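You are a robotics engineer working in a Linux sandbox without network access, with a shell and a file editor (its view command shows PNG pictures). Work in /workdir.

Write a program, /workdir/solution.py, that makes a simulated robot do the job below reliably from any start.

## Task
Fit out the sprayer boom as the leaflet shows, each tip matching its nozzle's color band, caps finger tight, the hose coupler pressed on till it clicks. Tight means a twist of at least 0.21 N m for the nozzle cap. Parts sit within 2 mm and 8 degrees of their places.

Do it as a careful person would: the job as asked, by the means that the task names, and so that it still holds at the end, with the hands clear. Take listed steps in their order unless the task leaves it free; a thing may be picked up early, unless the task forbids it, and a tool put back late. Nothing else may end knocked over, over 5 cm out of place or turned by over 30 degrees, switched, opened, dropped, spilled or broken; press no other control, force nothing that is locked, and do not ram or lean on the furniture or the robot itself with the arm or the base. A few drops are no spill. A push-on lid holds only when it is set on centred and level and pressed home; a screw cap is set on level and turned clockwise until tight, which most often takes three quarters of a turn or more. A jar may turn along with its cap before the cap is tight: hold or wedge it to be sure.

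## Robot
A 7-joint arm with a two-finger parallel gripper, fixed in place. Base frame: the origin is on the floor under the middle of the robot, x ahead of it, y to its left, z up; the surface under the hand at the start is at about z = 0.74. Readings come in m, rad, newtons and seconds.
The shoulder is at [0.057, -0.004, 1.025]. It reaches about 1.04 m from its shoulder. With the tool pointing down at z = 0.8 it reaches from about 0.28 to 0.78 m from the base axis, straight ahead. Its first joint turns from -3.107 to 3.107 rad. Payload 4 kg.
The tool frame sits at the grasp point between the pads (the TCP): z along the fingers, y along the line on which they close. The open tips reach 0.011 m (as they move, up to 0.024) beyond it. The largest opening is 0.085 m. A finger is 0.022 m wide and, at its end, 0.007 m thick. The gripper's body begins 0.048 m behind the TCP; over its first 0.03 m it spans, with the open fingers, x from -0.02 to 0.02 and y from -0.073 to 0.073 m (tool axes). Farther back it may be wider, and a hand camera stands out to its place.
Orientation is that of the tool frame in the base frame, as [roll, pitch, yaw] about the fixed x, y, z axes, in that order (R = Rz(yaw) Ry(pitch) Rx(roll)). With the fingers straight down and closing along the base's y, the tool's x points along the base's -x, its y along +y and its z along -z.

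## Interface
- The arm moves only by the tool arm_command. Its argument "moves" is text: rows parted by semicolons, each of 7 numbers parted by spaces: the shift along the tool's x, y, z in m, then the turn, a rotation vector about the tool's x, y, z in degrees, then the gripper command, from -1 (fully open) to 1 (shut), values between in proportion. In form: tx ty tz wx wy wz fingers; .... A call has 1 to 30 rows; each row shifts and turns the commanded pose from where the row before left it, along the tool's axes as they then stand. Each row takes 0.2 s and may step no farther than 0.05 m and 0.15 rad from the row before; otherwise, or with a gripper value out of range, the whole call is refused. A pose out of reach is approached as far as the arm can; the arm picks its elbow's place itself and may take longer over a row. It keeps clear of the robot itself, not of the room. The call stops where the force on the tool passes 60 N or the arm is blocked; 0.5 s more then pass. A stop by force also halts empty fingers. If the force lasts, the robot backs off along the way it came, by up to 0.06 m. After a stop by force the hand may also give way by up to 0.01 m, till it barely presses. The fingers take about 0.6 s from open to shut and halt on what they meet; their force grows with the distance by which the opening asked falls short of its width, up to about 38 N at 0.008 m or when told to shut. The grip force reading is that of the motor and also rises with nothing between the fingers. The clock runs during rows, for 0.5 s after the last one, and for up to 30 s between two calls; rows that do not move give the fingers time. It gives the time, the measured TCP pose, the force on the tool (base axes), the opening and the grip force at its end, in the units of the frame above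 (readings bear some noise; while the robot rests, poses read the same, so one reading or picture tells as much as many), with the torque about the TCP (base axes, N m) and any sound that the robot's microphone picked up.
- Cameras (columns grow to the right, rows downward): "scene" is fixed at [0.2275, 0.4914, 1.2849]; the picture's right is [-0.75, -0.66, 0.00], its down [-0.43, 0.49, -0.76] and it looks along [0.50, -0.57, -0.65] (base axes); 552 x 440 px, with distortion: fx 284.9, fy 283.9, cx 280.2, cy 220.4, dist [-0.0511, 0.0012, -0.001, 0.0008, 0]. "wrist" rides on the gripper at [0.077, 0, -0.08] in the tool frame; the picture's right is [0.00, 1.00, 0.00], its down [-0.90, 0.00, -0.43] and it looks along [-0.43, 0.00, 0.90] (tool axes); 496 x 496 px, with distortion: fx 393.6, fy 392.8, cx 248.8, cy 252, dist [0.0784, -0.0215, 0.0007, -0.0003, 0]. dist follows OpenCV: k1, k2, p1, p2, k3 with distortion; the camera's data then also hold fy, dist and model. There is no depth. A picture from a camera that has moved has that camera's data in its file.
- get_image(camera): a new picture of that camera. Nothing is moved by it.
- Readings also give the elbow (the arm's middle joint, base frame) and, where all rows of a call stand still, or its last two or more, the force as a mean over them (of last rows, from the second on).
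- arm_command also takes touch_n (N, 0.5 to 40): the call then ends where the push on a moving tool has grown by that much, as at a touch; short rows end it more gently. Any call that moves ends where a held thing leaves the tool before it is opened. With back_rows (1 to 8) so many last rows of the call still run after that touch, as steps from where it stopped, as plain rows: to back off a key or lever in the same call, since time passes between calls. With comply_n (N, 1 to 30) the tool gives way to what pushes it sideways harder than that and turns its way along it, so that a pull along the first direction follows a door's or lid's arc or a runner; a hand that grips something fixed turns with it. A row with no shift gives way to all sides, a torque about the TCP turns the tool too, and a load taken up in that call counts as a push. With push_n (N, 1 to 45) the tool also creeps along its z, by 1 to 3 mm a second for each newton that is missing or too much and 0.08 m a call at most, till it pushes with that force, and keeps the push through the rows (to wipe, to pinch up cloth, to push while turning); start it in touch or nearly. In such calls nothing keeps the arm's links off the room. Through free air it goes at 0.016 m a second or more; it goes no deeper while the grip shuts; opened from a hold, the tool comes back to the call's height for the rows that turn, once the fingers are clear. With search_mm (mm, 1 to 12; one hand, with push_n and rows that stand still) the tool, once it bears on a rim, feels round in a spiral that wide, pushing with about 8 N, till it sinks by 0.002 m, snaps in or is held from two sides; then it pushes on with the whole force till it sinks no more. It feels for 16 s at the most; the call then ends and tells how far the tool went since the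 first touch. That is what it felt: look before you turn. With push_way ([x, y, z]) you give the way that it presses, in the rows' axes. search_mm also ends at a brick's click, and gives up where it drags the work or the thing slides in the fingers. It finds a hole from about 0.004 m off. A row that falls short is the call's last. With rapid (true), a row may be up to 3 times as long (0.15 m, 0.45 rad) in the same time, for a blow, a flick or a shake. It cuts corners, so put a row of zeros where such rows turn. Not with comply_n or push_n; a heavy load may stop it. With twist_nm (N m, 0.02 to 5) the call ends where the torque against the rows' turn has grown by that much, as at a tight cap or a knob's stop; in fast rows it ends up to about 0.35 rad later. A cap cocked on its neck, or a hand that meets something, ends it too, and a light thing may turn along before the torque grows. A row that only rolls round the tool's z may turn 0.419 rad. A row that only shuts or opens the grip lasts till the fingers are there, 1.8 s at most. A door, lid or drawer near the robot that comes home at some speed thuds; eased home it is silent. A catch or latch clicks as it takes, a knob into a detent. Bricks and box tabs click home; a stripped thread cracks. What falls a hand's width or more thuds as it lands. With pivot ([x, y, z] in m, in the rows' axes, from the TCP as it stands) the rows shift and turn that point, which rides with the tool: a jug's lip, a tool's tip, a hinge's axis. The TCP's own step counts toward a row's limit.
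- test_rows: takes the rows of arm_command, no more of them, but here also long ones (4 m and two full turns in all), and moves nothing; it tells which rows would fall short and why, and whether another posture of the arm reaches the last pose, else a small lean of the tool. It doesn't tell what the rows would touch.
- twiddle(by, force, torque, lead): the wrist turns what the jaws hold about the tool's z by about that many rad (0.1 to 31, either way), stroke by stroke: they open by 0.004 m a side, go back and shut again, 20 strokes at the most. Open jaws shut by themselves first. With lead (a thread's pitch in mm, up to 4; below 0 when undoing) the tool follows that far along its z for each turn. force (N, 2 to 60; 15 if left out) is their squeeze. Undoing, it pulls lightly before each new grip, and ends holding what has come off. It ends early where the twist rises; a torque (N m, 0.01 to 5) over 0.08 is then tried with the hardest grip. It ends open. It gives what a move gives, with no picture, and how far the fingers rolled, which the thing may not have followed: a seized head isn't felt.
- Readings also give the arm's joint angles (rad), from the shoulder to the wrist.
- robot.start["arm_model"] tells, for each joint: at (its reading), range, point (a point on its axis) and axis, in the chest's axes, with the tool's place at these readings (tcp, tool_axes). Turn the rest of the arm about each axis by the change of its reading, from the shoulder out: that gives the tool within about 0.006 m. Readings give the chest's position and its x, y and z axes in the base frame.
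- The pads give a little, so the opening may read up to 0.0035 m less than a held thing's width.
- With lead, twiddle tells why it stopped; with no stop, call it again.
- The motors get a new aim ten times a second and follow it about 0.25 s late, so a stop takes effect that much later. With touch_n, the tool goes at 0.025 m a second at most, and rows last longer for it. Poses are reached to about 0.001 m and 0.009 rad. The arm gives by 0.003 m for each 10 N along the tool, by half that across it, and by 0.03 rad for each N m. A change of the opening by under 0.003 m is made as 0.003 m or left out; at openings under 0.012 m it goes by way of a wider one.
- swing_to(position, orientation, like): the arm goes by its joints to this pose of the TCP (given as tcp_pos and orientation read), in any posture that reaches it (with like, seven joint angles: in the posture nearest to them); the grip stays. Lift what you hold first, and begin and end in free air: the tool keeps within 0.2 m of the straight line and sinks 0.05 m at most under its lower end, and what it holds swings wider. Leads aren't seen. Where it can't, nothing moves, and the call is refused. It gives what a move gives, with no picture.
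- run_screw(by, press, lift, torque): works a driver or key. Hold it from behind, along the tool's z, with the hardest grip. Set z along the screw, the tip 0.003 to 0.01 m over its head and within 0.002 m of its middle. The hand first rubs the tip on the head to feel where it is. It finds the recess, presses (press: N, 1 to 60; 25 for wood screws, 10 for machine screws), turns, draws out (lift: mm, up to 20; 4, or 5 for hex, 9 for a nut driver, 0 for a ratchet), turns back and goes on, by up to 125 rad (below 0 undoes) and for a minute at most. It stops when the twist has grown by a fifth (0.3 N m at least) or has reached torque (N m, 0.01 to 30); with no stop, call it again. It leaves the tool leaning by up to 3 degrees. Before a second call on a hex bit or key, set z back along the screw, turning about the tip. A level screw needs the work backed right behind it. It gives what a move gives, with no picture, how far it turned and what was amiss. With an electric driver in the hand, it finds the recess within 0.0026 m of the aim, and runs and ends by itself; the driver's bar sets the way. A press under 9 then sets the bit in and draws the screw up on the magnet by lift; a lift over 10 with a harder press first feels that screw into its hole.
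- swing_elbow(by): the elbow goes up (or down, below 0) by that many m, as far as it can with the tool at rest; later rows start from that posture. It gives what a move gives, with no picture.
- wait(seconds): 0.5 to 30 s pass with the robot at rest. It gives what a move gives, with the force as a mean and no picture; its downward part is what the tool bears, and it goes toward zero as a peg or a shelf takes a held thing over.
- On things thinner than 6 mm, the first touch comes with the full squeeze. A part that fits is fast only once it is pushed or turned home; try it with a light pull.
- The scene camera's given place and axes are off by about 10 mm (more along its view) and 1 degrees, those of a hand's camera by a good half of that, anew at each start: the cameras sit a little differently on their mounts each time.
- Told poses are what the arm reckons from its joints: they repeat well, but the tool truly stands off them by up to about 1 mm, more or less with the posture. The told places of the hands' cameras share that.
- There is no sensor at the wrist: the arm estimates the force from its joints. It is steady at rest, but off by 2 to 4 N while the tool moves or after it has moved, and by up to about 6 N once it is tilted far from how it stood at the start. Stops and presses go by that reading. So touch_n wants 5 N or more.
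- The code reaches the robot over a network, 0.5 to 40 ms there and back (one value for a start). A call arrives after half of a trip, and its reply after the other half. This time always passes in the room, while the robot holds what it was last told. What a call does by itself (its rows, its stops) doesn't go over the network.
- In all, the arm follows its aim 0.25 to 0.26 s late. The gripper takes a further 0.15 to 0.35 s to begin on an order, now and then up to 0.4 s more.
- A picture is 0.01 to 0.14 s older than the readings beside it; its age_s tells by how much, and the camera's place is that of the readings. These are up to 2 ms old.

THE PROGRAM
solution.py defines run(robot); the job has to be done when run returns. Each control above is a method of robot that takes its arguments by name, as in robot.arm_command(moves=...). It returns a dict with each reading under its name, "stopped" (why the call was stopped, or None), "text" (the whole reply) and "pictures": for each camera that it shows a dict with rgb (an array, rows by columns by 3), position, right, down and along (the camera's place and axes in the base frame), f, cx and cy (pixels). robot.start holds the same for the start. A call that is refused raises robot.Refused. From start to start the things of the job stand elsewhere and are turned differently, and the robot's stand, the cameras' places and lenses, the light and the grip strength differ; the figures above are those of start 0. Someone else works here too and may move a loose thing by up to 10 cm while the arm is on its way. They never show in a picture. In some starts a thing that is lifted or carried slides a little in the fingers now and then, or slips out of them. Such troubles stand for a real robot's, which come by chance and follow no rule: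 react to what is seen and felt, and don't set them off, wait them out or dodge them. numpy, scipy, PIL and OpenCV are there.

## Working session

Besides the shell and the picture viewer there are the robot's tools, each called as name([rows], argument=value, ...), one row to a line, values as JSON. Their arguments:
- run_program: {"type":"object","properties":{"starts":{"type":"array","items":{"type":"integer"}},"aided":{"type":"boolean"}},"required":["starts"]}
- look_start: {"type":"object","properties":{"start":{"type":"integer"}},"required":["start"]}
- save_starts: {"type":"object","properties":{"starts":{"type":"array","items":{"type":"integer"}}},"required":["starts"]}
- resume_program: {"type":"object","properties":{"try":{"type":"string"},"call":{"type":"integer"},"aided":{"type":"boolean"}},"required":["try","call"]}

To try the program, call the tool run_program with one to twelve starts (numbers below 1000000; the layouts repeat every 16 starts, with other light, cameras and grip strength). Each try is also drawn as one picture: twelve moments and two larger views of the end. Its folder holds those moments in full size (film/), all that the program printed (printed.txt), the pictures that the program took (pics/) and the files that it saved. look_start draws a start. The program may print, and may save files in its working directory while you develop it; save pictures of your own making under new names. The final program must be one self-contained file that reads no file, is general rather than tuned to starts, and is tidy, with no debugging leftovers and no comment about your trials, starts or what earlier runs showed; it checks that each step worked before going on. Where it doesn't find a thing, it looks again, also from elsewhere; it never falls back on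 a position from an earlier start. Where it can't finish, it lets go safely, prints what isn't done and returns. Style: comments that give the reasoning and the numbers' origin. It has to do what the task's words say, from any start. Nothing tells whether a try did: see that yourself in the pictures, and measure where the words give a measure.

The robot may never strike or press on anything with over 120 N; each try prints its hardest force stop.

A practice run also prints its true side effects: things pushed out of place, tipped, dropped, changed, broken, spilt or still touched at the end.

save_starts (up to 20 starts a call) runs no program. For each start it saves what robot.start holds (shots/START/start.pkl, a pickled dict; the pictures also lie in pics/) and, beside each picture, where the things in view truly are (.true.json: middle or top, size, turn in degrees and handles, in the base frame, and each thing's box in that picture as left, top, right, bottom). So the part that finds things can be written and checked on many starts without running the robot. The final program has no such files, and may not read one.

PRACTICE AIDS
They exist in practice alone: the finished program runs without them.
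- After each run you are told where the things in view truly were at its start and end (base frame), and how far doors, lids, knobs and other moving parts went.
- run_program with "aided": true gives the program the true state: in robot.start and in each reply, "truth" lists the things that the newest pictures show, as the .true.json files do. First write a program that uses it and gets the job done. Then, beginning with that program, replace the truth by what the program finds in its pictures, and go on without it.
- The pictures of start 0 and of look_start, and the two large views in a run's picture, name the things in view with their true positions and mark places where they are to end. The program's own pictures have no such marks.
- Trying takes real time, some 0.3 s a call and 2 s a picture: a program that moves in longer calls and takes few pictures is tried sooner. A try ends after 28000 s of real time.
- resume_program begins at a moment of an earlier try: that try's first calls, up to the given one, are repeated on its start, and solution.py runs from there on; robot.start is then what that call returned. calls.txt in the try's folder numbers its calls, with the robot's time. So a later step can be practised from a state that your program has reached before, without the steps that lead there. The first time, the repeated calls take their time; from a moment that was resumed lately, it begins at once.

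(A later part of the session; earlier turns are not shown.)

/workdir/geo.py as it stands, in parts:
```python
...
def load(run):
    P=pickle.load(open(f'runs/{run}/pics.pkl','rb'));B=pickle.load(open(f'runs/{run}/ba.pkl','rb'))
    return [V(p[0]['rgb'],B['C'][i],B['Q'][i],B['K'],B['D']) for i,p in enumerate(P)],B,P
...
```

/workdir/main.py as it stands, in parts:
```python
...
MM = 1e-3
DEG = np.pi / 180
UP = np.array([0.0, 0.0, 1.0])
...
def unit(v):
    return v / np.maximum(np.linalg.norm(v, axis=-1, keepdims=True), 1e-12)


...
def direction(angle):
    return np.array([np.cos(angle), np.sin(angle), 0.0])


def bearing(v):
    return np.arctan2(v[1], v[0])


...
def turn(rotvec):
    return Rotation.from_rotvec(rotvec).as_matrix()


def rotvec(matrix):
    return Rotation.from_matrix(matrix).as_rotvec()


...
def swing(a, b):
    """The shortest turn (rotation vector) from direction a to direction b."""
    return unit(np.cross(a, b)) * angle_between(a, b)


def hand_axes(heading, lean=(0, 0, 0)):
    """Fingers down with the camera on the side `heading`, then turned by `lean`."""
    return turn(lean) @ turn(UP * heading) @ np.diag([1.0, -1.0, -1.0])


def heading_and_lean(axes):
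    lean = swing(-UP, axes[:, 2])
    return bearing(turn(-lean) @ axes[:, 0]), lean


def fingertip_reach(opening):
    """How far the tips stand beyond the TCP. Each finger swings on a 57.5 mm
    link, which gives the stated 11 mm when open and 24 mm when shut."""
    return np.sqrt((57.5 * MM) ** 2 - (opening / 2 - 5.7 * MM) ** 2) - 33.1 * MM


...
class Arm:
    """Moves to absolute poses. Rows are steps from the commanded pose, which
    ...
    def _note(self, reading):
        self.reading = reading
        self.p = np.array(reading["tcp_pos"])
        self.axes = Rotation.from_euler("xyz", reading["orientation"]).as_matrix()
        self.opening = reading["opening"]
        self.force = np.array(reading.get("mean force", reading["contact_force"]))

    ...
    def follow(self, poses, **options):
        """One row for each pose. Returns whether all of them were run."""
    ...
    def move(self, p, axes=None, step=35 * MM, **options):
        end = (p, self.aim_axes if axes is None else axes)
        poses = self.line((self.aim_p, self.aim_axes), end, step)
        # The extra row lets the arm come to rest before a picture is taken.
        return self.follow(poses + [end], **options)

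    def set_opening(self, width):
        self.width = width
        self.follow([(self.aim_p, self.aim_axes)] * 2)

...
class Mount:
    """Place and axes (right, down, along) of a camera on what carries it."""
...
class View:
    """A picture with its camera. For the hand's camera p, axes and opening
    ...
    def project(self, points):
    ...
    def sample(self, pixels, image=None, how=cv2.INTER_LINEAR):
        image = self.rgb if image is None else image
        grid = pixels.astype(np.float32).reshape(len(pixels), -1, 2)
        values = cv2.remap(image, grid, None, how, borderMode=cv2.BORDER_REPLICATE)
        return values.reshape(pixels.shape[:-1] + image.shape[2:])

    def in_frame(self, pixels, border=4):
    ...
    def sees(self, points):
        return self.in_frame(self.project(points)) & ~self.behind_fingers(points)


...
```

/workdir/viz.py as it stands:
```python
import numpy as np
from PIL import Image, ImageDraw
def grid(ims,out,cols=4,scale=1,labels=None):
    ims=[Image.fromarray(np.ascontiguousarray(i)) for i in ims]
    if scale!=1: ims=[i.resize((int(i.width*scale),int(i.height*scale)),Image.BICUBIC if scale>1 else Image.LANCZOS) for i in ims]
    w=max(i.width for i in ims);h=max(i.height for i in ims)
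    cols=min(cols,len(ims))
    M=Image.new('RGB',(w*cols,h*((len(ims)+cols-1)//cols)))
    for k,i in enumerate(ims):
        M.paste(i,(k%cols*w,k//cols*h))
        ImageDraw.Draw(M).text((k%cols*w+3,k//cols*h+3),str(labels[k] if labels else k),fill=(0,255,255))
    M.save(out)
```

resume_program(try="011_start0", call=29, aided=true)

```text
start 0: the program ran to its end; ended at 72 s after 27 calls; force stops 0; side effects: none; picture: runs/013_start0/film.png
truly, at the start (base frame, m): nozzle strainer middle [0.416, 0.317, 0.756], turned -97.0 degrees; sealing washer middle [0.514, 0.279, 0.769], turned -94.0 degrees; red spray tip middle [0.446, 0.166, 0.748], turned 163.0 degrees; nozzle strainer middle [0.505, 0.018, 0.756], turned -42.0 degrees; sealing washer middle [0.511, 0.24, 0.769], turned -94.0 degrees; yellow spray tip middle [0.466, 0.094, 0.748], turned -65.0 degrees; nozzle strainer middle [0.5, 0.455, 0.756], turned -38.0 degrees; sealing washer middle [0.509, 0.2, 0.769], turned -94.0 degrees; blue spray tip middle [0.518, 0.076, 0.748], turned 118.0 degrees; nozzle cap middle [0.423, -0.03, 0.748], turned -149.0 degrees; nozzle cap middle [0.336, 0.036, 0.748], turned 30.0 degrees; nozzle cap middle [0.364, -0.036, 0.748], turned -162.0 degrees; hose coupler middle [0.402, 0.051, 0.755], turned -171.0 degrees; leaflet middle [0.768, 0.02, 0.873], turned -82.0 degrees; nozzle rack middle [0.515, 0.299, 0.756], turned -94.0 degrees
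truly, at the end (base frame, m): nozzle strainer middle [0.416, 0.317, 0.756], turned -97.0 degrees; sealing washer middle [0.514, 0.279, 0.769], turned -94.0 degrees; red spray tip middle [0.446, 0.166, 0.748], turned 163.0 degrees; nozzle strainer middle [0.505, 0.018, 0.756], turned -42.0 degrees; sealing washer middle [0.511, 0.24, 0.769], turned -94.0 degrees; yellow spray tip middle [0.466, 0.094, 0.748], turned -65.0 degrees; nozzle strainer middle [0.5, 0.455, 0.756], turned -38.0 degrees; sealing washer middle [0.509, 0.2, 0.769], turned -94.0 degrees; blue spray tip middle [0.518, 0.076, 0.748], turned 118.0 degrees; nozzle cap middle [0.423, -0.03, 0.748], turned -149.0 degrees; nozzle cap middle [0.336, 0.036, 0.748], turned 30.0 degrees; nozzle cap middle [0.364, -0.036, 0.748], turned -162.0 degrees; hose coupler middle [0.59, 0.005, 0.821], turned -135.0 degrees; leaflet middle [0.768, 0.02, 0.873], turned -82.0 degrees; nozzle rack middle [0.515, 0.299, 0.756], turned -94.0 degrees
[0.591, 0.009, 0.84] 1
touch [ 0.5863 -0.      0.8452] open 0.0304 F [-1.8  3.1  3.1] 
stopped in row 3: the force on the tool changed by as much as was asked; the commanded pose now lies on the row's line, as far along as the tool got
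[0.592, 0.008, 0.84] 1
push [ 0.5852 -0.0021  0.8289] open 0.0304 F [-2.74  0.99  3.74] 
[0.591, 0.006, 0.824] 1
push [ 0.585  -0.0023  0.8278] open 0.0304 F [-5.83  0.18 13.62] 
[0.591, 0.006, 0.823] 1
push [ 0.585  -0.0023  0.8277] open 0.0304 F [-7.39  0.15 19.5 ] 
[0.59, 0.006, 0.822] 1
push [ 0.5849 -0.0023  0.8276] open 0.0304 F [-8.66  0.   24.61] 
[0.59, 0.006, 0.822] 1
push [ 0.5849 -0.0023  0.8275] open 0.0304 F [-10.15  -0.02  29.21] 
[0.59, 0.006, 0.822] 1
push [ 0.5845 -0.0025  0.8266] open 0.0304 F [-12.31  -0.1   35.24] 
heard: snap
[0.59, 0.005, 0.821] 0
push [ 0.5846 -0.0026  0.8255] open 0.0304 F [-15.    -0.6   43.82] 
[0.59, 0.005, 0.821] 0
dict_keys(['stopped', 'text', 't', 'tcp_pos', 'orientation', 'contact_force', 'mean force', 'moment', 'opening', 'finger_force', 'joint angles', 'elbow', "joints allow a turn about the tool's z of", 'chest position', 'chest axes', 'truth', 'pictures'])
pull [ 0.5847 -0.0025  0.8255] open 0.0304 F [-14.3  -0.8  42.7] 
pull [ 0.5847 -0.0025  0.8255] open 0.0304 F [-13.7  -0.7  39. ] 
pull [ 0.5847 -0.0025  0.8255] open 0.0304 F [-11.5  -1.4  35.2] 
pull [ 0.5847 -0.0025  0.8255] open 0.0304 F [-12.6  -2.   31.7] 
pull [ 0.5847 -0.0024  0.8255] open 0.0304 F [-11.2  -1.9  28.1] 
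[0.59, 0.005, 0.821] 0
[0.59, 0.005, 0.821] 0
```

```bash
cd /workdir && cat > exp_m4.py <<'E'

def run(robot):
    np.set_printoptions(suppress=True,precision=4,linewidth=200)
    arm=Arm(robot);arm.width=.048
    log=open('log.txt','w')
    def pic(): return robot.get_image(camera='wrist').get('truth',[])
    def find(name='nozzle cap'):
        for t in pic():
            if t['name']==name and t['centre'][2]>.8: print(t['centre'],t['tilt'],t['yaw'],file=log)
    def say(s): print(s,round(heading_and_lean(arm.axes)[0]/DEG),arm.p[2],'F',arm.force,'M',arm.reading['moment'],arm.reading['text'].split(']]')[1].replace('\n',' ')[:60],file=log)
    def pitched(h,a): return hand_axes(h,direction(h+np.pi/2)*a*DEG)
    N=np.array([.590,.1002,.8255])
    def pose(h): 
        ax=pitched(h*DEG,-20);return N-ax[:,2]*.014,ax
    arm.move(arm.p+UP*.04);arm.move(pose(60)[0]+UP*.04,pose(60)[1]);arm.move(*pose(60));find()
    for k in range(5):
        arm.set_opening(.028);say('grip')
        for h in range(40,-41,-20):
            arm.follow([pose(x) for x in np.linspace(h+20,h,5)[1:]]);say('turn')
            if 'heard' in arm.reading: log.close();return
        arm.set_opening(.044);find();N[2]-=.0003
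        arm.follow([pose(x) for x in np.linspace(-40,60,16)[1:]])
    log.close()
E
cat main.py exp_m4.py > solution.py
```

```text
(no output)
```

resume_program(try="008_start0", call=74, aided=true)

```text
start 0: the program ran to its end; ended at 202 s after 50 calls; force stops 0; side effects: none; picture: runs/014_start0/film.png
truly, at the start (base frame, m): nozzle strainer middle [0.416, 0.317, 0.756], turned -97.0 degrees; sealing washer middle [0.514, 0.279, 0.769], turned -94.0 degrees; red spray tip middle [0.446, 0.166, 0.748], turned 163.0 degrees; nozzle strainer middle [0.505, 0.018, 0.756], turned -42.0 degrees; sealing washer middle [0.511, 0.24, 0.769], turned -94.0 degrees; yellow spray tip middle [0.466, 0.094, 0.748], turned -65.0 degrees; nozzle strainer middle [0.5, 0.455, 0.756], turned -38.0 degrees; sealing washer middle [0.509, 0.2, 0.769], turned -94.0 degrees; blue spray tip middle [0.518, 0.076, 0.748], turned 118.0 degrees; nozzle cap middle [0.423, -0.03, 0.748], turned -149.0 degrees; nozzle cap middle [0.336, 0.036, 0.748], turned 30.0 degrees; nozzle cap middle [0.364, -0.036, 0.748], turned -162.0 degrees; hose coupler middle [0.402, 0.051, 0.755], turned -171.0 degrees; leaflet middle [0.768, 0.02, 0.873], turned -82.0 degrees; nozzle rack middle [0.515, 0.299, 0.756], turned -94.0 degrees
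truly, at the end (base frame, m): sealing washer middle [0.514, 0.28, 0.769], turned -94.0 degrees; red spray tip middle [0.446, 0.166, 0.748], turned 163.0 degrees; nozzle strainer middle [0.505, 0.018, 0.756], turned -42.0 degrees; sealing washer middle [0.511, 0.24, 0.769], turned -94.0 degrees; yellow spray tip middle [0.59, 0.101, 0.834], turned -72.0 degrees; nozzle strainer middle [0.5, 0.455, 0.756], turned -38.0 degrees; blue spray tip middle [0.518, 0.076, 0.748], turned 118.0 degrees; nozzle cap middle [0.423, -0.03, 0.748], turned -149.0 degrees; nozzle cap middle [0.59, 0.1, 0.824], turned -7.0 degrees; nozzle cap middle [0.364, -0.036, 0.748], turned -162.0 degrees; hose coupler middle [0.402, 0.051, 0.755], turned -171.0 degrees; leaflet middle [0.768, 0.02, 0.873], turned -82.0 degrees; nozzle rack middle [0.515, 0.3, 0.756], turned -94.0 degrees
```

```bash
cd /workdir && cat runs/014_start0/log.txt
```

```text
[0.59, 0.1, 0.825] 0 63.0
grip 60 0.8385 F [-0.45  1.74  2.39] M [-0.43, 0.06, 0.13] 
turn 40 0.8386 F [-2.2  3.3  1. ] M [-0.26, -0.17, 0.15] 
turn 20 0.8385 F [-1.   2.9  1.8] M [-0.06, 0.19, 0.07] 
turn 0 0.8383 F [-1.5  3.5  1.2] M [-0.01, 0.18, -0.15] 
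turn -20 0.8382 F [-1.1  0.9  1.2] M [0.02, 0.07, 0.24] 
turn -40 0.8383 F [1.3 0.5 0.3] M [0.15, 0.07, 0.14] 
[0.59, 0.1, 0.825] 0 -37.0
grip 60 0.8388 F [-0.24  1.54  1.31] M [-0.42, 0.13, 0.05] 
turn 40 0.8387 F [-1.5  2.8  0.6] M [-0.21, -0.09, 0.0] 
turn 20 0.8384 F [-2.1  2.6  0.2] M [0.16, -0.04, 0.06] 
turn 0 0.8385 F [-2.7  2.7  2.6] M [-0.09, 0.13, 0.04] 
turn -20 0.8385 F [-1.5  2.4  0.2] M [0.06, 0.09, 0.06] 
turn -40 0.8383 F [-1.8  3.8 -0.2] M [-0.03, 0.03, 0.0] 
[0.59, 0.1, 0.824] 0 -138.0
grip 60 0.8382 F [0.18 2.   0.74] M [-0.24, 0.04, 0.0] 
turn 40 0.8381 F [-4.4  1.4  1.8] M [-0.2, -0.18, 0.07] 
turn 20 0.8378 F [-3.4  1.5  2.9] M [-0.2, 0.01, -0.08] 
turn 0 0.8376 F [-4.   0.9  1.5] M [0.05, -0.2, 0.06] 
turn -20 0.8378 F [-4.8  4.2  1.1] M [0.04, -0.16, 0.1] 
turn -40 0.8375 F [-1.7  2.5  1. ] M [0.26, 0.01, 0.1] 
[0.59, 0.1, 0.824] 0 124.0
grip 60 0.8376 F [0.1  1.92 1.47] M [-0.39, 0.08, 0.1] 
turn 40 0.8377 F [-2.5  3.3  2.8] M [-0.37, -0.15, 0.05] 
turn 20 0.8377 F [-3.8  4.2  2.8] M [-0.28, -0.14, 0.31] 
turn 0 0.8374 F [-5.8  5.3  3.4] M [-0.27, -0.09, 0.16] 
turn -20 0.8375 F [-4.7  6.1  0.8] M [-0.05, -0.03, 0.22] 
turn -40 0.8379 F [-1.7  7.7  0. ] M [-0.02, 0.04, 0.13] 
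[0.59, 0.1, 0.824] 0 36.0
grip 60 0.837 F [-0.54  0.48  0.86] M [-0.14, -0.13, -0.02] 
turn 40 0.8369 F [-3.4  2.   3.8] M [-0.01, 0.01, 0.16] 
turn 20 0.837 F [-5.7  5.   2.7] M [-0.35, 0.01, 0.2] 
turn 0 0.8369 F [-2.2  7.7  1.2] M [-0.15, 0.08, 0.44] 
turn -20 0.8373 F [-3.1  7.4  1.5] M [0.27, -0.18, 0.17] 
turn -39 0.8377 F [3.5 6.  0.2] M [-0.05, 0.04, 0.19] 
[0.59, 0.1, 0.824] 0 -7.0
```

```bash
cd /workdir && cat > exp_m4.py <<'E'

def run(robot):
    np.set_printoptions(suppress=True,precision=4,linewidth=200)
    arm=Arm(robot);arm.width=.048
    log=open('log.txt','w')
    def pic(): return robot.get_image(camera='wrist').get('truth',[])
    def find(name='nozzle cap'):
        for t in pic():
            if t['name']==name and t['centre'][2]>.8: return t['yaw']
    def say(s): print(s,round(heading_and_lean(arm.axes)[0]/DEG),find(),arm.opening,'F',arm.force,'M',arm.reading['moment'][2],[robot.wait(seconds=.5)['moment'][2] for i in range(2)],arm.reading['text'].split(']]')[1].replace('\n',' ')[:60],file=log)
    def pitched(h,a): return hand_axes(h,direction(h+np.pi/2)*a*DEG)
    N=np.array([.590,.1000,.8255])
    def pose(h): 
        ax=pitched(h*DEG,0);return N-ax[:,2]*.014,ax
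    arm.move(arm.p+UP*.04);arm.move(pose(120)[0]+UP*.04,pose(120)[1]);arm.move(*pose(120));
    arm.set_opening(.02);say('grip')
    for h in range(60,-121,-60):
        N[2]-=.00025;arm.follow([pose(x) for x in np.linspace(h+60,h,9)[1:]]);say('turn')
    arm.set_opening(.044);arm.move(*pose(120));arm.set_opening(.02);say('grip')
    for h in range(110,-121,-10):
        N[2]-=.00004;arm.follow([pose(x) for x in np.linspace(h+10,h,4)[1:]]);say('turn')
        if 'heard' in arm.reading: break
    arm.set_opening(.044);say('open')
    log.close()
E
cat main.py exp_m4.py > solution.py
```

```text
(no output)
```

resume_program(try="008_start0", call=74, aided=true)

```text
start 0: the program ran to its end; ended at 249 s after 131 calls; force stops 0; side effects: none; picture: runs/015_start0/film.png
truly, at the start (base frame, m): nozzle strainer middle [0.416, 0.317, 0.756], turned -97.0 degrees; sealing washer middle [0.514, 0.279, 0.769], turned -94.0 degrees; red spray tip middle [0.446, 0.166, 0.748], turned 163.0 degrees; nozzle strainer middle [0.505, 0.018, 0.756], turned -42.0 degrees; sealing washer middle [0.511, 0.24, 0.769], turned -94.0 degrees; yellow spray tip middle [0.466, 0.094, 0.748], turned -65.0 degrees; nozzle strainer middle [0.5, 0.455, 0.756], turned -38.0 degrees; sealing washer middle [0.509, 0.2, 0.769], turned -94.0 degrees; blue spray tip middle [0.518, 0.076, 0.748], turned 118.0 degrees; nozzle cap middle [0.423, -0.03, 0.748], turned -149.0 degrees; nozzle cap middle [0.336, 0.036, 0.748], turned 30.0 degrees; nozzle cap middle [0.364, -0.036, 0.748], turned -162.0 degrees; hose coupler middle [0.402, 0.051, 0.755], turned -171.0 degrees; leaflet middle [0.768, 0.02, 0.873], turned -82.0 degrees; nozzle rack middle [0.515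, 0.299, 0.756], turned -94.0 degrees
truly, at the end (base frame, m): sealing washer middle [0.514, 0.28, 0.769], turned -94.0 degrees; red spray tip middle [0.446, 0.166, 0.748], turned 163.0 degrees; nozzle strainer middle [0.505, 0.018, 0.756], turned -42.0 degrees; sealing washer middle [0.511, 0.24, 0.769], turned -94.0 degrees; yellow spray tip middle [0.59, 0.101, 0.834], turned -100.0 degrees; nozzle strainer middle [0.5, 0.455, 0.756], turned -38.0 degrees; blue spray tip middle [0.518, 0.076, 0.748], turned 118.0 degrees; nozzle cap middle [0.423, -0.03, 0.748], turned -149.0 degrees; nozzle cap middle [0.59, 0.1, 0.824], turned -3.0 degrees; nozzle cap middle [0.364, -0.036, 0.748], turned -162.0 degrees; hose coupler middle [0.402, 0.051, 0.755], turned -171.0 degrees; leaflet middle [0.768, 0.02, 0.873], turned -82.0 degrees; nozzle rack middle [0.515, 0.3, 0.756], turned -94.0 degrees
```

```bash
cd /workdir && cat runs/015_start0/log.txt
```

```text
grip 120 63.0 0.0328 F [-0.3  -0.26  0.82] M 0.13 [0.13, 0.11] 
turn 60 3.0 0.0328 F [0.2 0.  1.1] M 0.16 [0.13, 0.13] 
turn 0 -57.0 0.0328 F [-2.2  0.2  1.2] M -0.07 [-0.08, -0.09] 
turn -60 -117.0 0.0328 F [-0.6  1.2  0.1] M 0.12 [0.14, 0.15] 
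turn -120 -177.0 0.0328 F [-0.8  2.   0.5] M -0.07 [-0.07, -0.06] 
grip 120 -178.0 0.0328 F [ 1.01 -0.09  1.31] M -0.1 [-0.09, -0.08] 
turn 110 173.0 0.0328 F [0.5 0.1 0.6] M -0.01 [-0.07, -0.05] 
turn 100 162.0 0.0328 F [0.5 0.7 0.4] M -0.05 [-0.06, -0.06] 
turn 91 153.0 0.0328 F [0.4 0.8 0.9] M 0.03 [0.01, 0.01] 
turn 80 142.0 0.0328 F [-0.1  1.   2.5] M 0.09 [0.07, 0.08] 
turn 70 133.0 0.0328 F [1.6 0.6 1.7] M -0.03 [-0.05, -0.06] 
turn 61 123.0 0.0328 F [0.9 1.6 1.3] M 0.12 [0.13, 0.13] 
turn 50 112.0 0.0328 F [0.  0.3 1.1] M 0.11 [0.1, 0.09] 
turn 41 103.0 0.0328 F [-0.6  1.2  1.5] M 0.05 [0.01, 0.03] 
turn 30 93.0 0.0328 F [-0.7  1.8  1.4] M -0.05 [-0.08, -0.07] 
turn 20 82.0 0.0328 F [-2.4  2.7  1.7] M -0.07 [-0.05, -0.06] 
turn 10 73.0 0.0328 F [-2.5  1.5  1. ] M 0.01 [0.01, 0.02] 
turn 1 63.0 0.0328 F [-0.4  0.6  0.1] M 0.02 [0.01, 0.01] 
turn -10 53.0 0.0328 F [-1.4  3.4  0.3] M 0.12 [0.11, 0.13] 
turn -19 43.0 0.0328 F [-0.7  1.7  0.9] M 0.16 [0.04, 0.09] 
turn -29 34.0 0.0328 F [-1.6  1.1 -0.2] M 0.09 [0.02, 0.03] 
turn -39 31.0 0.0324 F [-0.4 -0.2 -0.2] M 0.05 [0.0, -0.05] 
turn -49 25.0 0.032 F [ 2.  -1.7 -0.1] M 0.12 [-0.05, -0.11] 
turn -59 17.0 0.032 F [-1.3 -0.8  0.6] M 0.11 [0.01, 0.06] 
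turn -69 10.0 0.0324 F [-1.8  0.3  0.1] M 0.55 [0.24, 0.3] 
turn -79 7.0 0.0328 F [ 1.5 -0.8  0.1] M 0.55 [0.34, 0.31] 
turn -89 5.0 0.0328 F [-0.5  0.8  0.3] M 0.37 [0.28, 0.1] 
turn -99 4.0 0.032 F [-2.9  0.2  0.7] M 0.14 [0.05, 0.02] 
turn -108 1.0 0.0324 F [-4.  -0.1  2.6] M 0.56 [0.3, 0.2] 
turn -119 -2.0 0.0328 F [-3.5  0.2  1.5] M 0.5 [0.16, 0.09] 
open -120 -3.0 0.044 F [ 0.09  0.22 -0.15] M 0.19 [0.2, 0.19] 
```

```bash
cd /workdir && cat > exp_m4.py <<'E'

def run(robot):
    np.set_printoptions(suppress=True,precision=4,linewidth=200)
    arm=Arm(robot);arm.width=.048
    log=open('log.txt','w')
    def pic(): return robot.get_image(camera='wrist').get('truth',[])
    def find(name='nozzle cap'):
        for t in pic():
            if t['name']==name and t['centre'][2]>.8: return t['yaw']
    H=lambda:heading_and_lean(arm.aim_axes)[0]/DEG
    def say(s): print(s,round(heading_and_lean(arm.axes)[0]/DEG),find(),arm.opening,'F',arm.force,'M',arm.reading['moment'][2],arm.reading['t'],arm.reading['text'].split(']]')[1].replace('\n',' ')[:50],file=log)
    def pitched(h,a): return hand_axes(h,direction(h+np.pi/2)*a*DEG)
    N=np.array([.590,.1000,.8255])
    def pose(h,a=0): 
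        ax=pitched(h*DEG,a);return N-ax[:,2]*.014,ax
    arm.move(arm.p+UP*.04);arm.move(pose(120)[0]+UP*.04,pose(120)[1]);arm.move(*pose(120));
    arm.set_opening(.02);say('grip')
    for tw in (.05,.05,.1,.1,.15,.15,.15,.2,.2,.2,.25,.25,.3,.3,.35,.35,.4,.4,.5,.5,.6,.6,.7,.8,1):
        if H()<-60: arm.set_opening(.044);N[2]=.8245;arm.move(*pose(120));arm.set_opening(.02);say('grip')
        arm.follow([pose(x) for x in np.arange(H()-6,-120,-6)[:30]],twist_nm=tw);say(tw)
    print(arm.reading['stopped'],file=log)
    arm.set_opening(.044);say('open')
    arm._note(robot.twiddle(by=3,force=60,torque=3));say('tw');print(arm.reading['text'].split(']]')[1],file=log)
    log.close()
E
cat main.py exp_m4.py > solution.py
```

```text
(no output)
```

resume_program(try="008_start0", call=74, aided=true)

```text
start 0: the program ran to its end; ended at 223 s after 69 calls; force stops 0; side effects: none; picture: runs/016_start0/film.png
truly, at the start (base frame, m): nozzle strainer middle [0.416, 0.317, 0.756], turned -97.0 degrees; sealing washer middle [0.514, 0.279, 0.769], turned -94.0 degrees; red spray tip middle [0.446, 0.166, 0.748], turned 163.0 degrees; nozzle strainer middle [0.505, 0.018, 0.756], turned -42.0 degrees; sealing washer middle [0.511, 0.24, 0.769], turned -94.0 degrees; yellow spray tip middle [0.466, 0.094, 0.748], turned -65.0 degrees; nozzle strainer middle [0.5, 0.455, 0.756], turned -38.0 degrees; sealing washer middle [0.509, 0.2, 0.769], turned -94.0 degrees; blue spray tip middle [0.518, 0.076, 0.748], turned 118.0 degrees; nozzle cap middle [0.423, -0.03, 0.748], turned -149.0 degrees; nozzle cap middle [0.336, 0.036, 0.748], turned 30.0 degrees; nozzle cap middle [0.364, -0.036, 0.748], turned -162.0 degrees; hose coupler middle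 [0.402, 0.051, 0.755], turned -171.0 degrees; leaflet middle [0.768, 0.02, 0.873], turned -82.0 degrees; nozzle rack middle [0.515, 0.299, 0.756], turned -94.0 degrees
truly, at the end (base frame, m): sealing washer middle [0.514, 0.28, 0.769], turned -94.0 degrees; red spray tip middle [0.446, 0.166, 0.748], turned 163.0 degrees; nozzle strainer middle [0.505, 0.018, 0.756], turned -42.0 degrees; sealing washer middle [0.511, 0.24, 0.769], turned -94.0 degrees; yellow spray tip middle [0.59, 0.101, 0.834], turned -88.0 degrees; nozzle strainer middle [0.5, 0.455, 0.756], turned -38.0 degrees; blue spray tip middle [0.518, 0.076, 0.748], turned 118.0 degrees; nozzle cap middle [0.423, -0.03, 0.748], turned -149.0 degrees; nozzle cap middle [0.59, 0.1, 0.824], turned -31.0 degrees; nozzle cap middle [0.364, -0.036, 0.748], turned -162.0 degrees; hose coupler middle [0.402, 0.051, 0.755], turned -171.0 degrees; leaflet middle [0.768, 0.02, 0.873], turned -82.0 degrees; nozzle rack middle [0.515, 0.3, 0.756], turned -94.0 degrees
```

```bash
cd /workdir && cat runs/016_start0/log.txt
```

```text
grip 120 63.0 0.0328 F [-0.3  -0.26  0.82] M 0.13 137.4 
0.05 117 60.0 0.0328 F [0.6 0.6 0.8] M 0.06 138.3  stopped in row 2: the torque grew by the amount a
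0.05 107 50.0 0.0328 F [ 1.8 -0.3  1.2] M -0.06 139.4  stopped in row 4: the torque grew by the amount a
0.1 82 25.0 0.0328 F [ 0.7 -0.4  0.6] M 0.19 141.1  stopped in row 6: the torque grew by the amount a
0.1 -98 -155.0 0.0328 F [0.9 0.4 0.2] M 0.0 148.0 
grip 120 -155.0 0.0328 F [-0.27  1.24 -0.62] M 0.03 159.7 
0.15 -45 40.0 0.0328 F [-1.7  0.4  0.5] M 0.08 166.4  stopped in row 29: the torque grew by the amount 
0.15 -47 38.0 0.0328 F [-1.1  0.9  0.9] M 0.16 167.3  stopped in row 2: the torque grew by the amount a
0.15 -47 37.0 0.0328 F [-0.1  1.2  1. ] M 0.11 168.1  stopped in row 2: the torque grew by the amount a
0.2 -50 34.0 0.0328 F [ 1.5 -0.5  1.1] M -0.06 169.0  stopped in row 2: the torque grew by the amount a
0.2 -52 33.0 0.0328 F [0.1 0.1 1.1] M -0.1 169.9  stopped in row 2: the torque grew by the amount a
0.2 -55 29.0 0.0328 F [ 1.7  0.3 -0.5] M -0.02 170.8  stopped in row 2: the torque grew by the amount a
0.25 -57 28.0 0.0328 F [1.9 0.2 0.4] M 0.12 171.7  stopped in row 2: the torque grew by the amount a
0.25 -59 26.0 0.0328 F [1.3 1.2 0.7] M 0.02 172.6  stopped in row 2: the torque grew by the amount a
0.3 -62 23.0 0.0328 F [ 0.7  0.6 -0.7] M -0.05 173.5  stopped in row 2: the torque grew by the amount a
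grip 120 23.0 0.0328 F [0.58 0.27 0.85] M 0.11 182.2 
0.3 112 14.0 0.0324 F [ 1.1 -0.3  0.5] M -0.03 183.3  stopped in row 3: the torque grew by the amount a
0.35 110 10.0 0.0324 F [0.  0.3 3. ] M -0.05 184.2  stopped in row 2: the torque grew by the amount a
0.35 108 5.0 0.032 F [ 1.  -0.1  1.3] M -0.15 185.1  stopped in row 2: the torque grew by the amount a
0.4 107 2.0 0.032 F [ 2.  -1.4  0.6] M -0.2 186.0  stopped in row 2: the torque grew by the amount a
0.4 105 1.0 0.032 F [ 1.  -0.6  1.9] M -0.1 186.8  stopped in row 2: the torque grew by the amount a
0.5 104 0.0 0.032 F [ 0.6 -0.1  0.1] M -0.08 187.7  stopped in row 2: the torque grew by the amount a
0.5 102 -3.0 0.032 F [ 1.  -0.2  0.6] M -0.04 188.6  stopped in row 2: the torque grew by the amount a
0.6 87 -17.0 0.032 F [1.6 0.1 0.1] M -0.2 190.1  stopped in row 3: the torque grew by the amount a
0.6 85 -19.0 0.032 F [ 0.6 -0.4  0.8] M -0.23 191.0  stopped in row 2: the torque grew by the amount a
0.7 83 -22.0 0.032 F [-0.6  0.1  1.6] M -0.26 192.0  stopped in row 2: the torque grew by the amount a
0.8 80 -23.0 0.032 F [1.8 0.9 1.1] M -0.15 192.9  stopped in row 3: the torque grew by the amount a
1 -99 -29.0 0.0324 F [ 0.2 -0.2  0.6] M 0.13 202.8 
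None
open -100 -29.0 0.0444 F [ 0.22 -0.24  0.22] M -0.09 204.1 
tw -151 -31.0 0.0492 F [ 0.76 -0.19  0.61] M -0.03 223.1  fingers rolled: 3.002 strokes: 3

fingers rolled: 3.002
strokes: 3
```

```bash
cd /workdir && cat > src/40_calib.py <<'E'


def find_edges(view, points, tangents, reach, paints=None):
    """Searches `reach` pixels to both sides of modelled edge points for the
    real edge. Returns its pixels, the normals and its contrast. Where a point
    has a paint, the likeness to it has to fall along the normal."""
    pixels = view.project(points)
    along = unit(view.project(points + 0.1 * MM * tangents) - pixels)
    normals = np.stack([along[:, 1], -along[:, 0]], axis=1)
    steps = np.arange(-reach - 2, reach + 2.1, 0.25)
    lines = pixels[:, None] + steps[:, None] * normals[:, None]
    colours = view.sample(lines, how=cv2.INTER_CUBIC)
    steps = steps[8:-8]
    slope = np.linalg.norm(colours[:, 10:-6] - colours[:, 6:-10], axis=2)
    contrast = slope.copy()
    for paint in set(() if paints is None else paints) - {""}:
        like = view.sample(lines[paints == paint], view.likeness(paint))
        contrast[paints == paint] *= np.clip((like[:, :-16] - like[:, 16:]) / 0.3, 0, 1)
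    contrast[:, 1:-1] *= (slope[:, 1:-1] >= slope[:, :-2]) & (slope[:, 1:-1] > slope[:, 2:])
    best = 1 + (np.sqrt(contrast) * np.exp(-0.5 * (steps / reach) ** 2))[:, 1:-1].argmax(axis=1)
    rows = np.arange(len(best))
    before, peak, after = (slope[rows, best + k] for k in (-1, 0, 1))
    between = np.clip(0.5 * (before - after) / np.minimum(before - 2 * peak + after, -1e-6), -1, 1)
    return pixels + (steps[best] + 0.25 * between)[:, None] * normals, normals, contrast[rows, best]


# ------------------------------------------------------------- calibration

# Straight edges of a pad (22 x 6.5 x 37.5 mm, corners rounded by 5 mm) that
# the hand's camera sees, from the middle of the pad's tip edge.
PAD_EDGES = np.array([[[-11, 0, -7], [-11, 0, -18]], [[-11, 0, -19], [-11, 0, -30]],
                      [[-6, 0, 0], [6, 0, 0]], [[10.15, 1, -2.2], [10.15, 5.5, -2.2]],
                      [[11, 6.5, -5], [11, 6.5, -10]], [[11, 2, -37.5], [11, 5, -37.5]]]) * MM


def pad_outline(view):
    """Points and tangents of both pads' edges when that view was taken."""
    edges = PAD_EDGES + [0, view.opening / 2, fingertip_reach(view.opening)]
    edges = view.p + np.concatenate([edges, edges * [1, -1, 1]]) @ view.axes.T
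    points = np.linspace(edges[:, 0], edges[:, 1], 8, axis=1).reshape(-1, 3)
    return points, np.repeat(unit(edges[:, 1] - edges[:, 0]), 8, axis=0)


def seek_pads(mount, views):
    """Tries camera places within 20 mm of the told one for where the pads' edges show."""
    across, along = np.arange(-20, 20.1, 0.8), np.arange(-21, 21.1, 3)
    shifts = np.array(list(itertools.product(across, across, along))) * MM @ mount.axes.T
    score = np.zeros(len(shifts))
    for view in views:
        points, tangents = pad_outline(view)
        way = unit(view.project(points + 0.1 * MM * tangents) - view.project(points))
        grey = cv2.GaussianBlur(np.log(view.rgb.mean(axis=2) + 10), (0, 0), 2.0)
        slopes = view.sample(view.project(points - (shifts @ view.axes.T)[:, None]), np.dstack(np.gradient(grey)))
        score += np.sqrt(abs(slopes[..., 1] * way[:, 1] - slopes[..., 0] * way[:, 0])).mean(axis=1)
    mount.place = mount.place + shifts[score.argmax()]
E
python - <<'E'
s=open('/workdir/src/30_view.py').read()
s=s.replace('''        grid = pixels.astype(np.float32).reshape(len(pixels), -1, 2)
        values = cv2.remap(image, grid, None, how, borderMode=cv2.BORDER_REPLICATE)
        return values.reshape(pixels.shape[:-1] + image.shape[2:])
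''','''        row = pixels.astype(np.float32).reshape(1, -1, 2)
        # OpenCV takes rows of at most 32767 points.
        values = [cv2.remap(image, row[:, k:k + 30000], None, how, borderMode=cv2.BORDER_REPLICATE)[0]
                  for k in range(0, row.shape[1], 30000)]
        return np.concatenate(values or [[]]).reshape(pixels.shape[:-1] + image.shape[2:])
''')
open('/workdir/src/30_view.py','w').write(s)
E
cat src/[0-9]*.py > main.py
cat > data.py <<'E'
import pickle,glob,os,json,time,sys
from main import *
from viz import grid
np.set_printoptions(suppress=True,precision=2,linewidth=200)
def survey(s,cal=True):
    run=glob.glob(f'runs/00[67]_start{s}')[0]
    d=pickle.load(open(run+'/survey.pkl','rb'));m=Mount(*d['mount']);d['run']=run
    vs=[View(p,m,*r) for p,*r in d['data']]
    if cal: m.place,m.axes=pickle.load(open(run+'/m.pkl','rb'))
    d['truth']=list({(t['name'],tuple(np.round(t['centre'],2))):t for t in d['truth']}.values())
    return vs,d
E
cat > t1.py <<'E'
from data import *
for s in range(16):
    vs,d=survey(s,False);m=vs[0].mount;t=Mount(m.place,m.axes);t0=time.time()
    old=pickle.load(open(d['run']+'/m.pkl','rb')) if os.path.exists(d['run']+'/m.pkl') else (m.place,m.axes)
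    seek_pads(m,vs[1:9:3]);p0=m.place
    def f(x,E):
        m.place=p0+x[:3]*MM;m.axes=turn(x[3:]*DEG)@t.axes
        return np.concatenate([((v.project(P)-u)*n).sum(1)*(c>8) for v,P,u,n,c in E]+[x[3:]/.6])
    x=np.zeros(6)
    for reach in (5,3,2,1.5):
        E=[(v,pad_outline(v)[0],*find_edges(v,*pad_outline(v),reach)) for v in vs]
        r=least_squares(f,x,loss='cauchy',f_scale=reach/4,args=(E,));x=r.x
    print(s,(p0-t.place)*1e3,x,np.median(abs(r.fun)).round(2),'vs sift',(m.place-old[0])*1e3,rotvec(m.axes@old[1].T)/DEG,round(time.time()-t0,1))
    if s==0: print(m.place*1e3,rotvec(m.axes@turn(np.array([-20.11,-20.14,88.22])*DEG).T)/DEG)
    pickle.dump((m.place,m.axes),open(d['run']+'/m.pkl','wb'))
E
python t1.py
```

```text
0 [ 6.35 -2.39 -0.3 ] [ 0.38 -0.28 -0.46 -0.01 -0.22 -0.3 ] 0.1 vs sift [-7.91  0.68 -8.52] [0.2  5.59 0.21] 1.6
[ 83.03  -3.46 -79.95] [-0.07 -0.04 -0.08]
1 [4.33 3.2  2.06] [ 0.05 -0.39  0.19 -0.3   0.09  0.07] 0.12 vs sift [-0.04  0.17 -0.02] [0.05 0.03 0.05] 1.2
2 [  3.     3.2  -11.86] [-0.55 -0.21 -0.23 -0.3   0.38 -0.04] 0.1 vs sift [-0.04  0.06 -0.03] [0.02 0.03 0.01] 1.3
3 [-6.59 -4.02 10.15] [-1.34 -0.99 -1.88  0.16  1.05 -0.65] 0.17 vs sift [-0.03 -0.08 -0.01] [-0.03  0.02 -0.03] 1.0
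4 [8.66 1.62 4.13] [ 0.07 -1.02 -2.44  0.21  0.56 -0.58] 0.19 vs sift [-0.03 -0.1  -0.03] [-0.03  0.03 -0.03] 1.2
5 [-3.46  2.4   1.67] [ 0.08 -0.5   0.07 -0.32 -0.09  0.09] 0.19 vs sift [-0.02 -0.01 -0.  ] [-0.    0.01 -0.  ] 1.2
6 [-1.29  0.    2.71] [ 0.55 -0.97 -0.26  0.1  -0.26 -0.58] 0.12 vs sift [-0.06  0.14 -0.05] [0.04 0.05 0.05] 1.1
7 [1.44 8.8  0.68] [ 0.21 -1.19 -1.57 -0.43  0.47 -0.48] 0.2 vs sift [-0.08 -0.01 -0.06] [ 0.    0.06 -0.  ] 1.5
8 [-3.29 -0.01  5.08] [-1.44  1.95  0.42  0.25  0.35  0.79] 0.23 vs sift [ 0.   -0.08 -0.03] [-0.03  0.01 -0.03] 1.0
9 [ 3.61 -2.4   1.72] [ 0.89 -0.6  -0.9  -0.18 -0.06 -0.12] 0.13 vs sift [-0.05 -0.03 -0.04] [-0.    0.04 -0.01] 1.0
10 [ 0.97  6.41 -9.5 ] [-0.89  0.13 -0.53  0.23  0.42 -0.16] 0.18 vs sift [-0.   -0.01 -0.02] [ 0.    0.01 -0.01] 1.1
11 [ 0.14 -4.    3.4 ] [-1.23  0.22  1.23  0.13  0.07 -0.05] 0.34 vs sift [-0.09  0.01 -0.08] [ 0.01  0.07 -0.  ] 1.1
12 [ 1.29 -3.2  -2.7 ] [ 0.21  0.38 -0.64  0.16  0.13  0.08] 0.14 vs sift [-0.09  0.12 -0.07] [0.03 0.07 0.04] 1.3
13 [ 5.3   2.4  -7.45] [-1.32 -0.81 -1.2  -0.51  0.71  0.2 ] 0.13 vs sift [-0.   -0.27 -0.02] [-0.08  0.01 -0.08] 1.2
14 [ 4.18  2.4  -1.33] [-1.85 -0.07 -0.2   0.37  0.95 -0.15] 0.22 vs sift [-0.04  0.16 -0.04] [0.04 0.03 0.05] 1.4
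15 [-4.03 -6.39  4.74] [-0.71 -0.19  0.87  0.03 -0.17 -0.16] 0.27 vs sift [-0.03 -0.32  0.05] [-0.1  -0.01 -0.11] 1.5
```

```bash
cd /workdir && cat > src/35_solids.py <<'E'


# ------------------------------------------------------------------ shapes

class Shape:
    """A solid of revolution. Its section runs as (radius, height, paint of the
    next face) in mm from the foot outward, up and back in."""

    def __init__(self, name, section):
        self.name = name
        self.section = np.array([corner[:2] for corner in section], float) * MM
        self.paints = np.array([corner[2] for corner in section[:-1]] + [""])
        self.radius, self.height = self.section.max(axis=0)


def tip_shape(colour):
    return Shape(f"{colour} tip", [(0, 0, colour), (8.75, 0, colour), (8.75, 2.5, colour), (5.75, 2.5, colour),
                                   (5.75, 13, colour), (4.3, 16.2, colour), (2.15, 16.2, "steel"), (0, 16.2)])


def nozzle_shape(colour):
    return Shape(f"{colour} nozzle", [(0, -39, colour), (12.5, -39, colour), (12.5, -24, colour), (12, -24, "black"),
                                      (12, 0, "black"), (10.3, 0, "black"), (9.5, -1, "black"), (9.5, -8, "black"),
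                                      (7, -8, "black"), (7, -38, "black"), (0, -38)])


COLOURS = ("red", "yellow", "blue")
TIPS = {colour: tip_shape(colour) for colour in COLOURS}
NOZZLES = {colour: nozzle_shape(colour) for colour in COLOURS}
STRAINER = Shape("strainer", [(0, 0, "steel"), (4.3, 0, "steel"), (5.3, 1.5, "steel"), (5.3, 30, "white"),
                              (8.65, 30, "white"), (8.65, 32, "white"), (3.4, 32, "black"), (0, 32)])
WASHER = Shape("washer", [(3.75, 0, "orange"), (8.75, 0, "orange"), (8.75, 4, "orange"), (3.75, 4, "orange"), (3.75, 0)])
CAP = Shape("cap", [(13, 0, "black"), (16.6, 0, "black"), (16.6, 16, "black"), (6.4, 16, "black"),
                    (6.4, 13, "black"), (13, 13, "black"), (13, 0)])
COUPLER = Shape("coupler", [(0, 20, "green"), (8, 20, "green"), (8, 2, "green"), (10, 0, "green"), (15.5, 0, "green"),
                            (15.5, 28, "green"), (12, 32, "green"), (5.2, 32, "brass"), (5.2, 50, "brass"), (0, 50)])
INLET = Shape("inlet", [(0, -18, "brass"), (7.3, -18, "brass"), (7.3, -8, "black"), (7.3, -6, "brass"),
                        (7.3, -2, "brass"), (5.8, 0, "brass"), (4.5, 0, "black"), (0, 0)])


class Body:
    """A shape at a place: p is the section's origin, the last of axes its axis."""

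    def __init__(self, shape, p, axis=UP):
        self.shape, self.p = shape, np.array(p, float)
        self.axes = turn(swing(UP, unit(axis + np.array([1e-9, 0, 0]))))

    @property
    def axis(self):
        return self.axes[:, 2]

    def at(self, height):
        return self.p + height * self.axis

    @property
    def middle(self):
        return self.at(self.shape.height / 2)

    def hit(self, eye, points):
        """Where lines of sight first meet the body, as a share of the way to
        the points (infinite for a miss), and the paint there."""
        origin, rays = (eye - self.p) @ self.axes, (points - eye) @ self.axes + 1e-9
        (r, z), (dr, dz) = self.shape.section[:-1].T, np.diff(self.shape.section, axis=0).T
        # A share s along a face's section is met at t0 + s * dt; the radii
        # of ray and face agree at the roots of a quadratic in s.
        t0, dt = (z - origin[2]) / rays[:, 2:], dz / rays[:, 2:]
        x, y = origin[0] + t0 * rays[:, :1], origin[1] + t0 * rays[:, 1:2]
        dx, dy = dt * rays[:, :1], dt * rays[:, 1:2]
        a, b, c = dx * dx + dy * dy - dr * dr, x * dx + y * dy - r * dr, x * x + y * y - r * r
        with np.errstate(invalid="ignore", divide="ignore"):
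            s = (np.multiply.outer([-1, 1], np.sqrt(b * b - a * c)) - b) / a
        t = np.where((s >= 0) & (s <= 1), t0 + s * dt, np.inf).min(axis=0)
        first = t.min(axis=1)
        return first, self.shape.paints[np.where(np.isfinite(first), t.argmin(axis=1), -1)]

    def hides(self, eye, points):
        return (1 - self.hit(eye, points)[0]) * np.linalg.norm(points - eye, axis=1) > 0.7 * MM

    def outline(self, view, others=()):
        """The visible borders of its paints in body axes: points, tangents and
        the paint that ends there."""
        eye = (view.eye - self.p) @ self.axes
        section = self.shape.section
        points, tangents = [], []
        for r, z in np.unique(section[section[:, 0] > 0], axis=0):
            angles = np.linspace(0, 2 * np.pi, int(r / MM * 4), endpoint=False)
            ring = np.c_[np.cos(angles), np.sin(angles), 0 * angles]
            points.append(r * ring + z * UP)
            tangents.append(np.cross(UP, ring))
        for (r, z), (dr, dz) in zip(section, np.diff(section, axis=0)):
            # Sight grazes a cone where it is tangent to the cone's circle at the eye's height.
            cosine = (r + (eye[2] - z) * dr / dz) / np.hypot(*eye[:2]) if dz > 0 else 1
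            for side in (-1, 1) if abs(cosine) < 1 else ():
                out = direction(bearing(eye) + side * np.arccos(cosine))
                count = int(dz / (1.5 * MM)) + 1
                s = (np.arange(count)[:, None] + 0.5) / count
                points.append((r + s * dr) * out + (z + s * dz) * UP)
                tangents.append(np.tile(unit(dr * out + dz * UP), (count, 1)))
        points, tangents = np.concatenate(points), np.concatenate(tangents)
        world = self.p + points @ self.axes.T
        aside = 0.15 * MM * unit(np.cross(tangents @ self.axes.T, world - view.eye))
        inner, outer = (self.hit(view.eye, world + side * aside)[1] for side in (-1, 1))
        seen = (inner != outer) & view.sees(world)
        for body in (self, *others):
            seen &= ~body.hides(view.eye, world)
        # Between two paints the more telling one is watched.
        flip = (inner == "") | (np.isin(inner, ("black", "steel")) & (outer != ""))
        tangents[flip] *= -1
        return points[seen], tangents[seen], np.where(flip, outer, inner)[seen]
E
cat src/[0-9]*.py > main.py
cat >> data.py <<'E'
from PIL import Image
SH={'nozzle strainer':STRAINER,'sealing washer':WASHER,'nozzle cap':CAP,'hose coupler':COUPLER,**{f'{c} spray tip':TIPS[c] for c in COLOURS}}
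def crop(v,bodies,half=None,size=300,others=(),gam=1,dots=True):
    b=bodies[0];c3=b.at(b.shape.section[:,1].min()/2+b.shape.section[:,1].max()/2);c=v.project(c3[None])[0]
    half=(half or 30*MM)*v.focal[0]/np.linalg.norm(c3-v.eye);k=size/2/half
    g=np.stack(np.meshgrid(np.arange(size),np.arange(size)),-1)/k+c-half
    im=np.ascontiguousarray((255*(np.clip(v.sample(g,how=cv2.INTER_CUBIC),0,255)/255)**gam).astype(np.uint8))
    for b in bodies if dots else []:
        P,T,pa=b.outline(v,others)
        for u in (v.project(b.p+P@b.axes.T)-c+half)*k: cv2.circle(im,tuple(int(round(x)) for x in u),1,(0,255,255),-1)
    return im
def shot0(f,opening=None):
    st=pickle.load(open('shots/0/start.pkl','rb'))
    told=Mount.told(st['pictures']['wrist'],np.array(st['tcp_pos']),Rotation.from_euler('xyz',st['orientation']).as_matrix())
    m=Mount(np.array([82.9,-3.1,-79.9])*MM,turn(np.array([-20.11,-20.14,88.22])*DEG))
    j=json.load(open(f'runs/{f}_wrist.json'));j['rgb']=np.array(Image.open(f'runs/{f}_wrist.png').convert('RGB'))
    ax=turn(rotvec(np.stack([j['right'],j['down'],j['along']],1)@told.axes.T))
    return View(j,m,j['position']-ax@told.place,ax,opening)
E
cat > t1.py <<'E'
from data import *
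ims=[crop(shot0('011_start0/pics/028'),[Body(INLET,(.59,.005,.814))],20*MM,500),
crop(shot0('011_start0/pics/028'),[Body(NOZZLES['yellow'],(.59,.1,.828))],30*MM,500,gam=.6),
crop(shot0('012_start0/pics/068'),[Body(COUPLER,(.59,.005,.7978))],30*MM,500),
crop(shot0('012_start0/pics/068'),[Body(STRAINER,(.505,.018,.74))],22*MM,500),
crop(shot0('009_start0/pics/023'),[Body(TIPS['yellow'],(.466,.094,.74))],15*MM,500),
crop(shot0('009_start0/pics/023'),[Body(CAP,(.336,.036,.74))],22*MM,500)]
grid(ims,'v/a.png',3)
E
python t1.py
```

```text
(no output)
```

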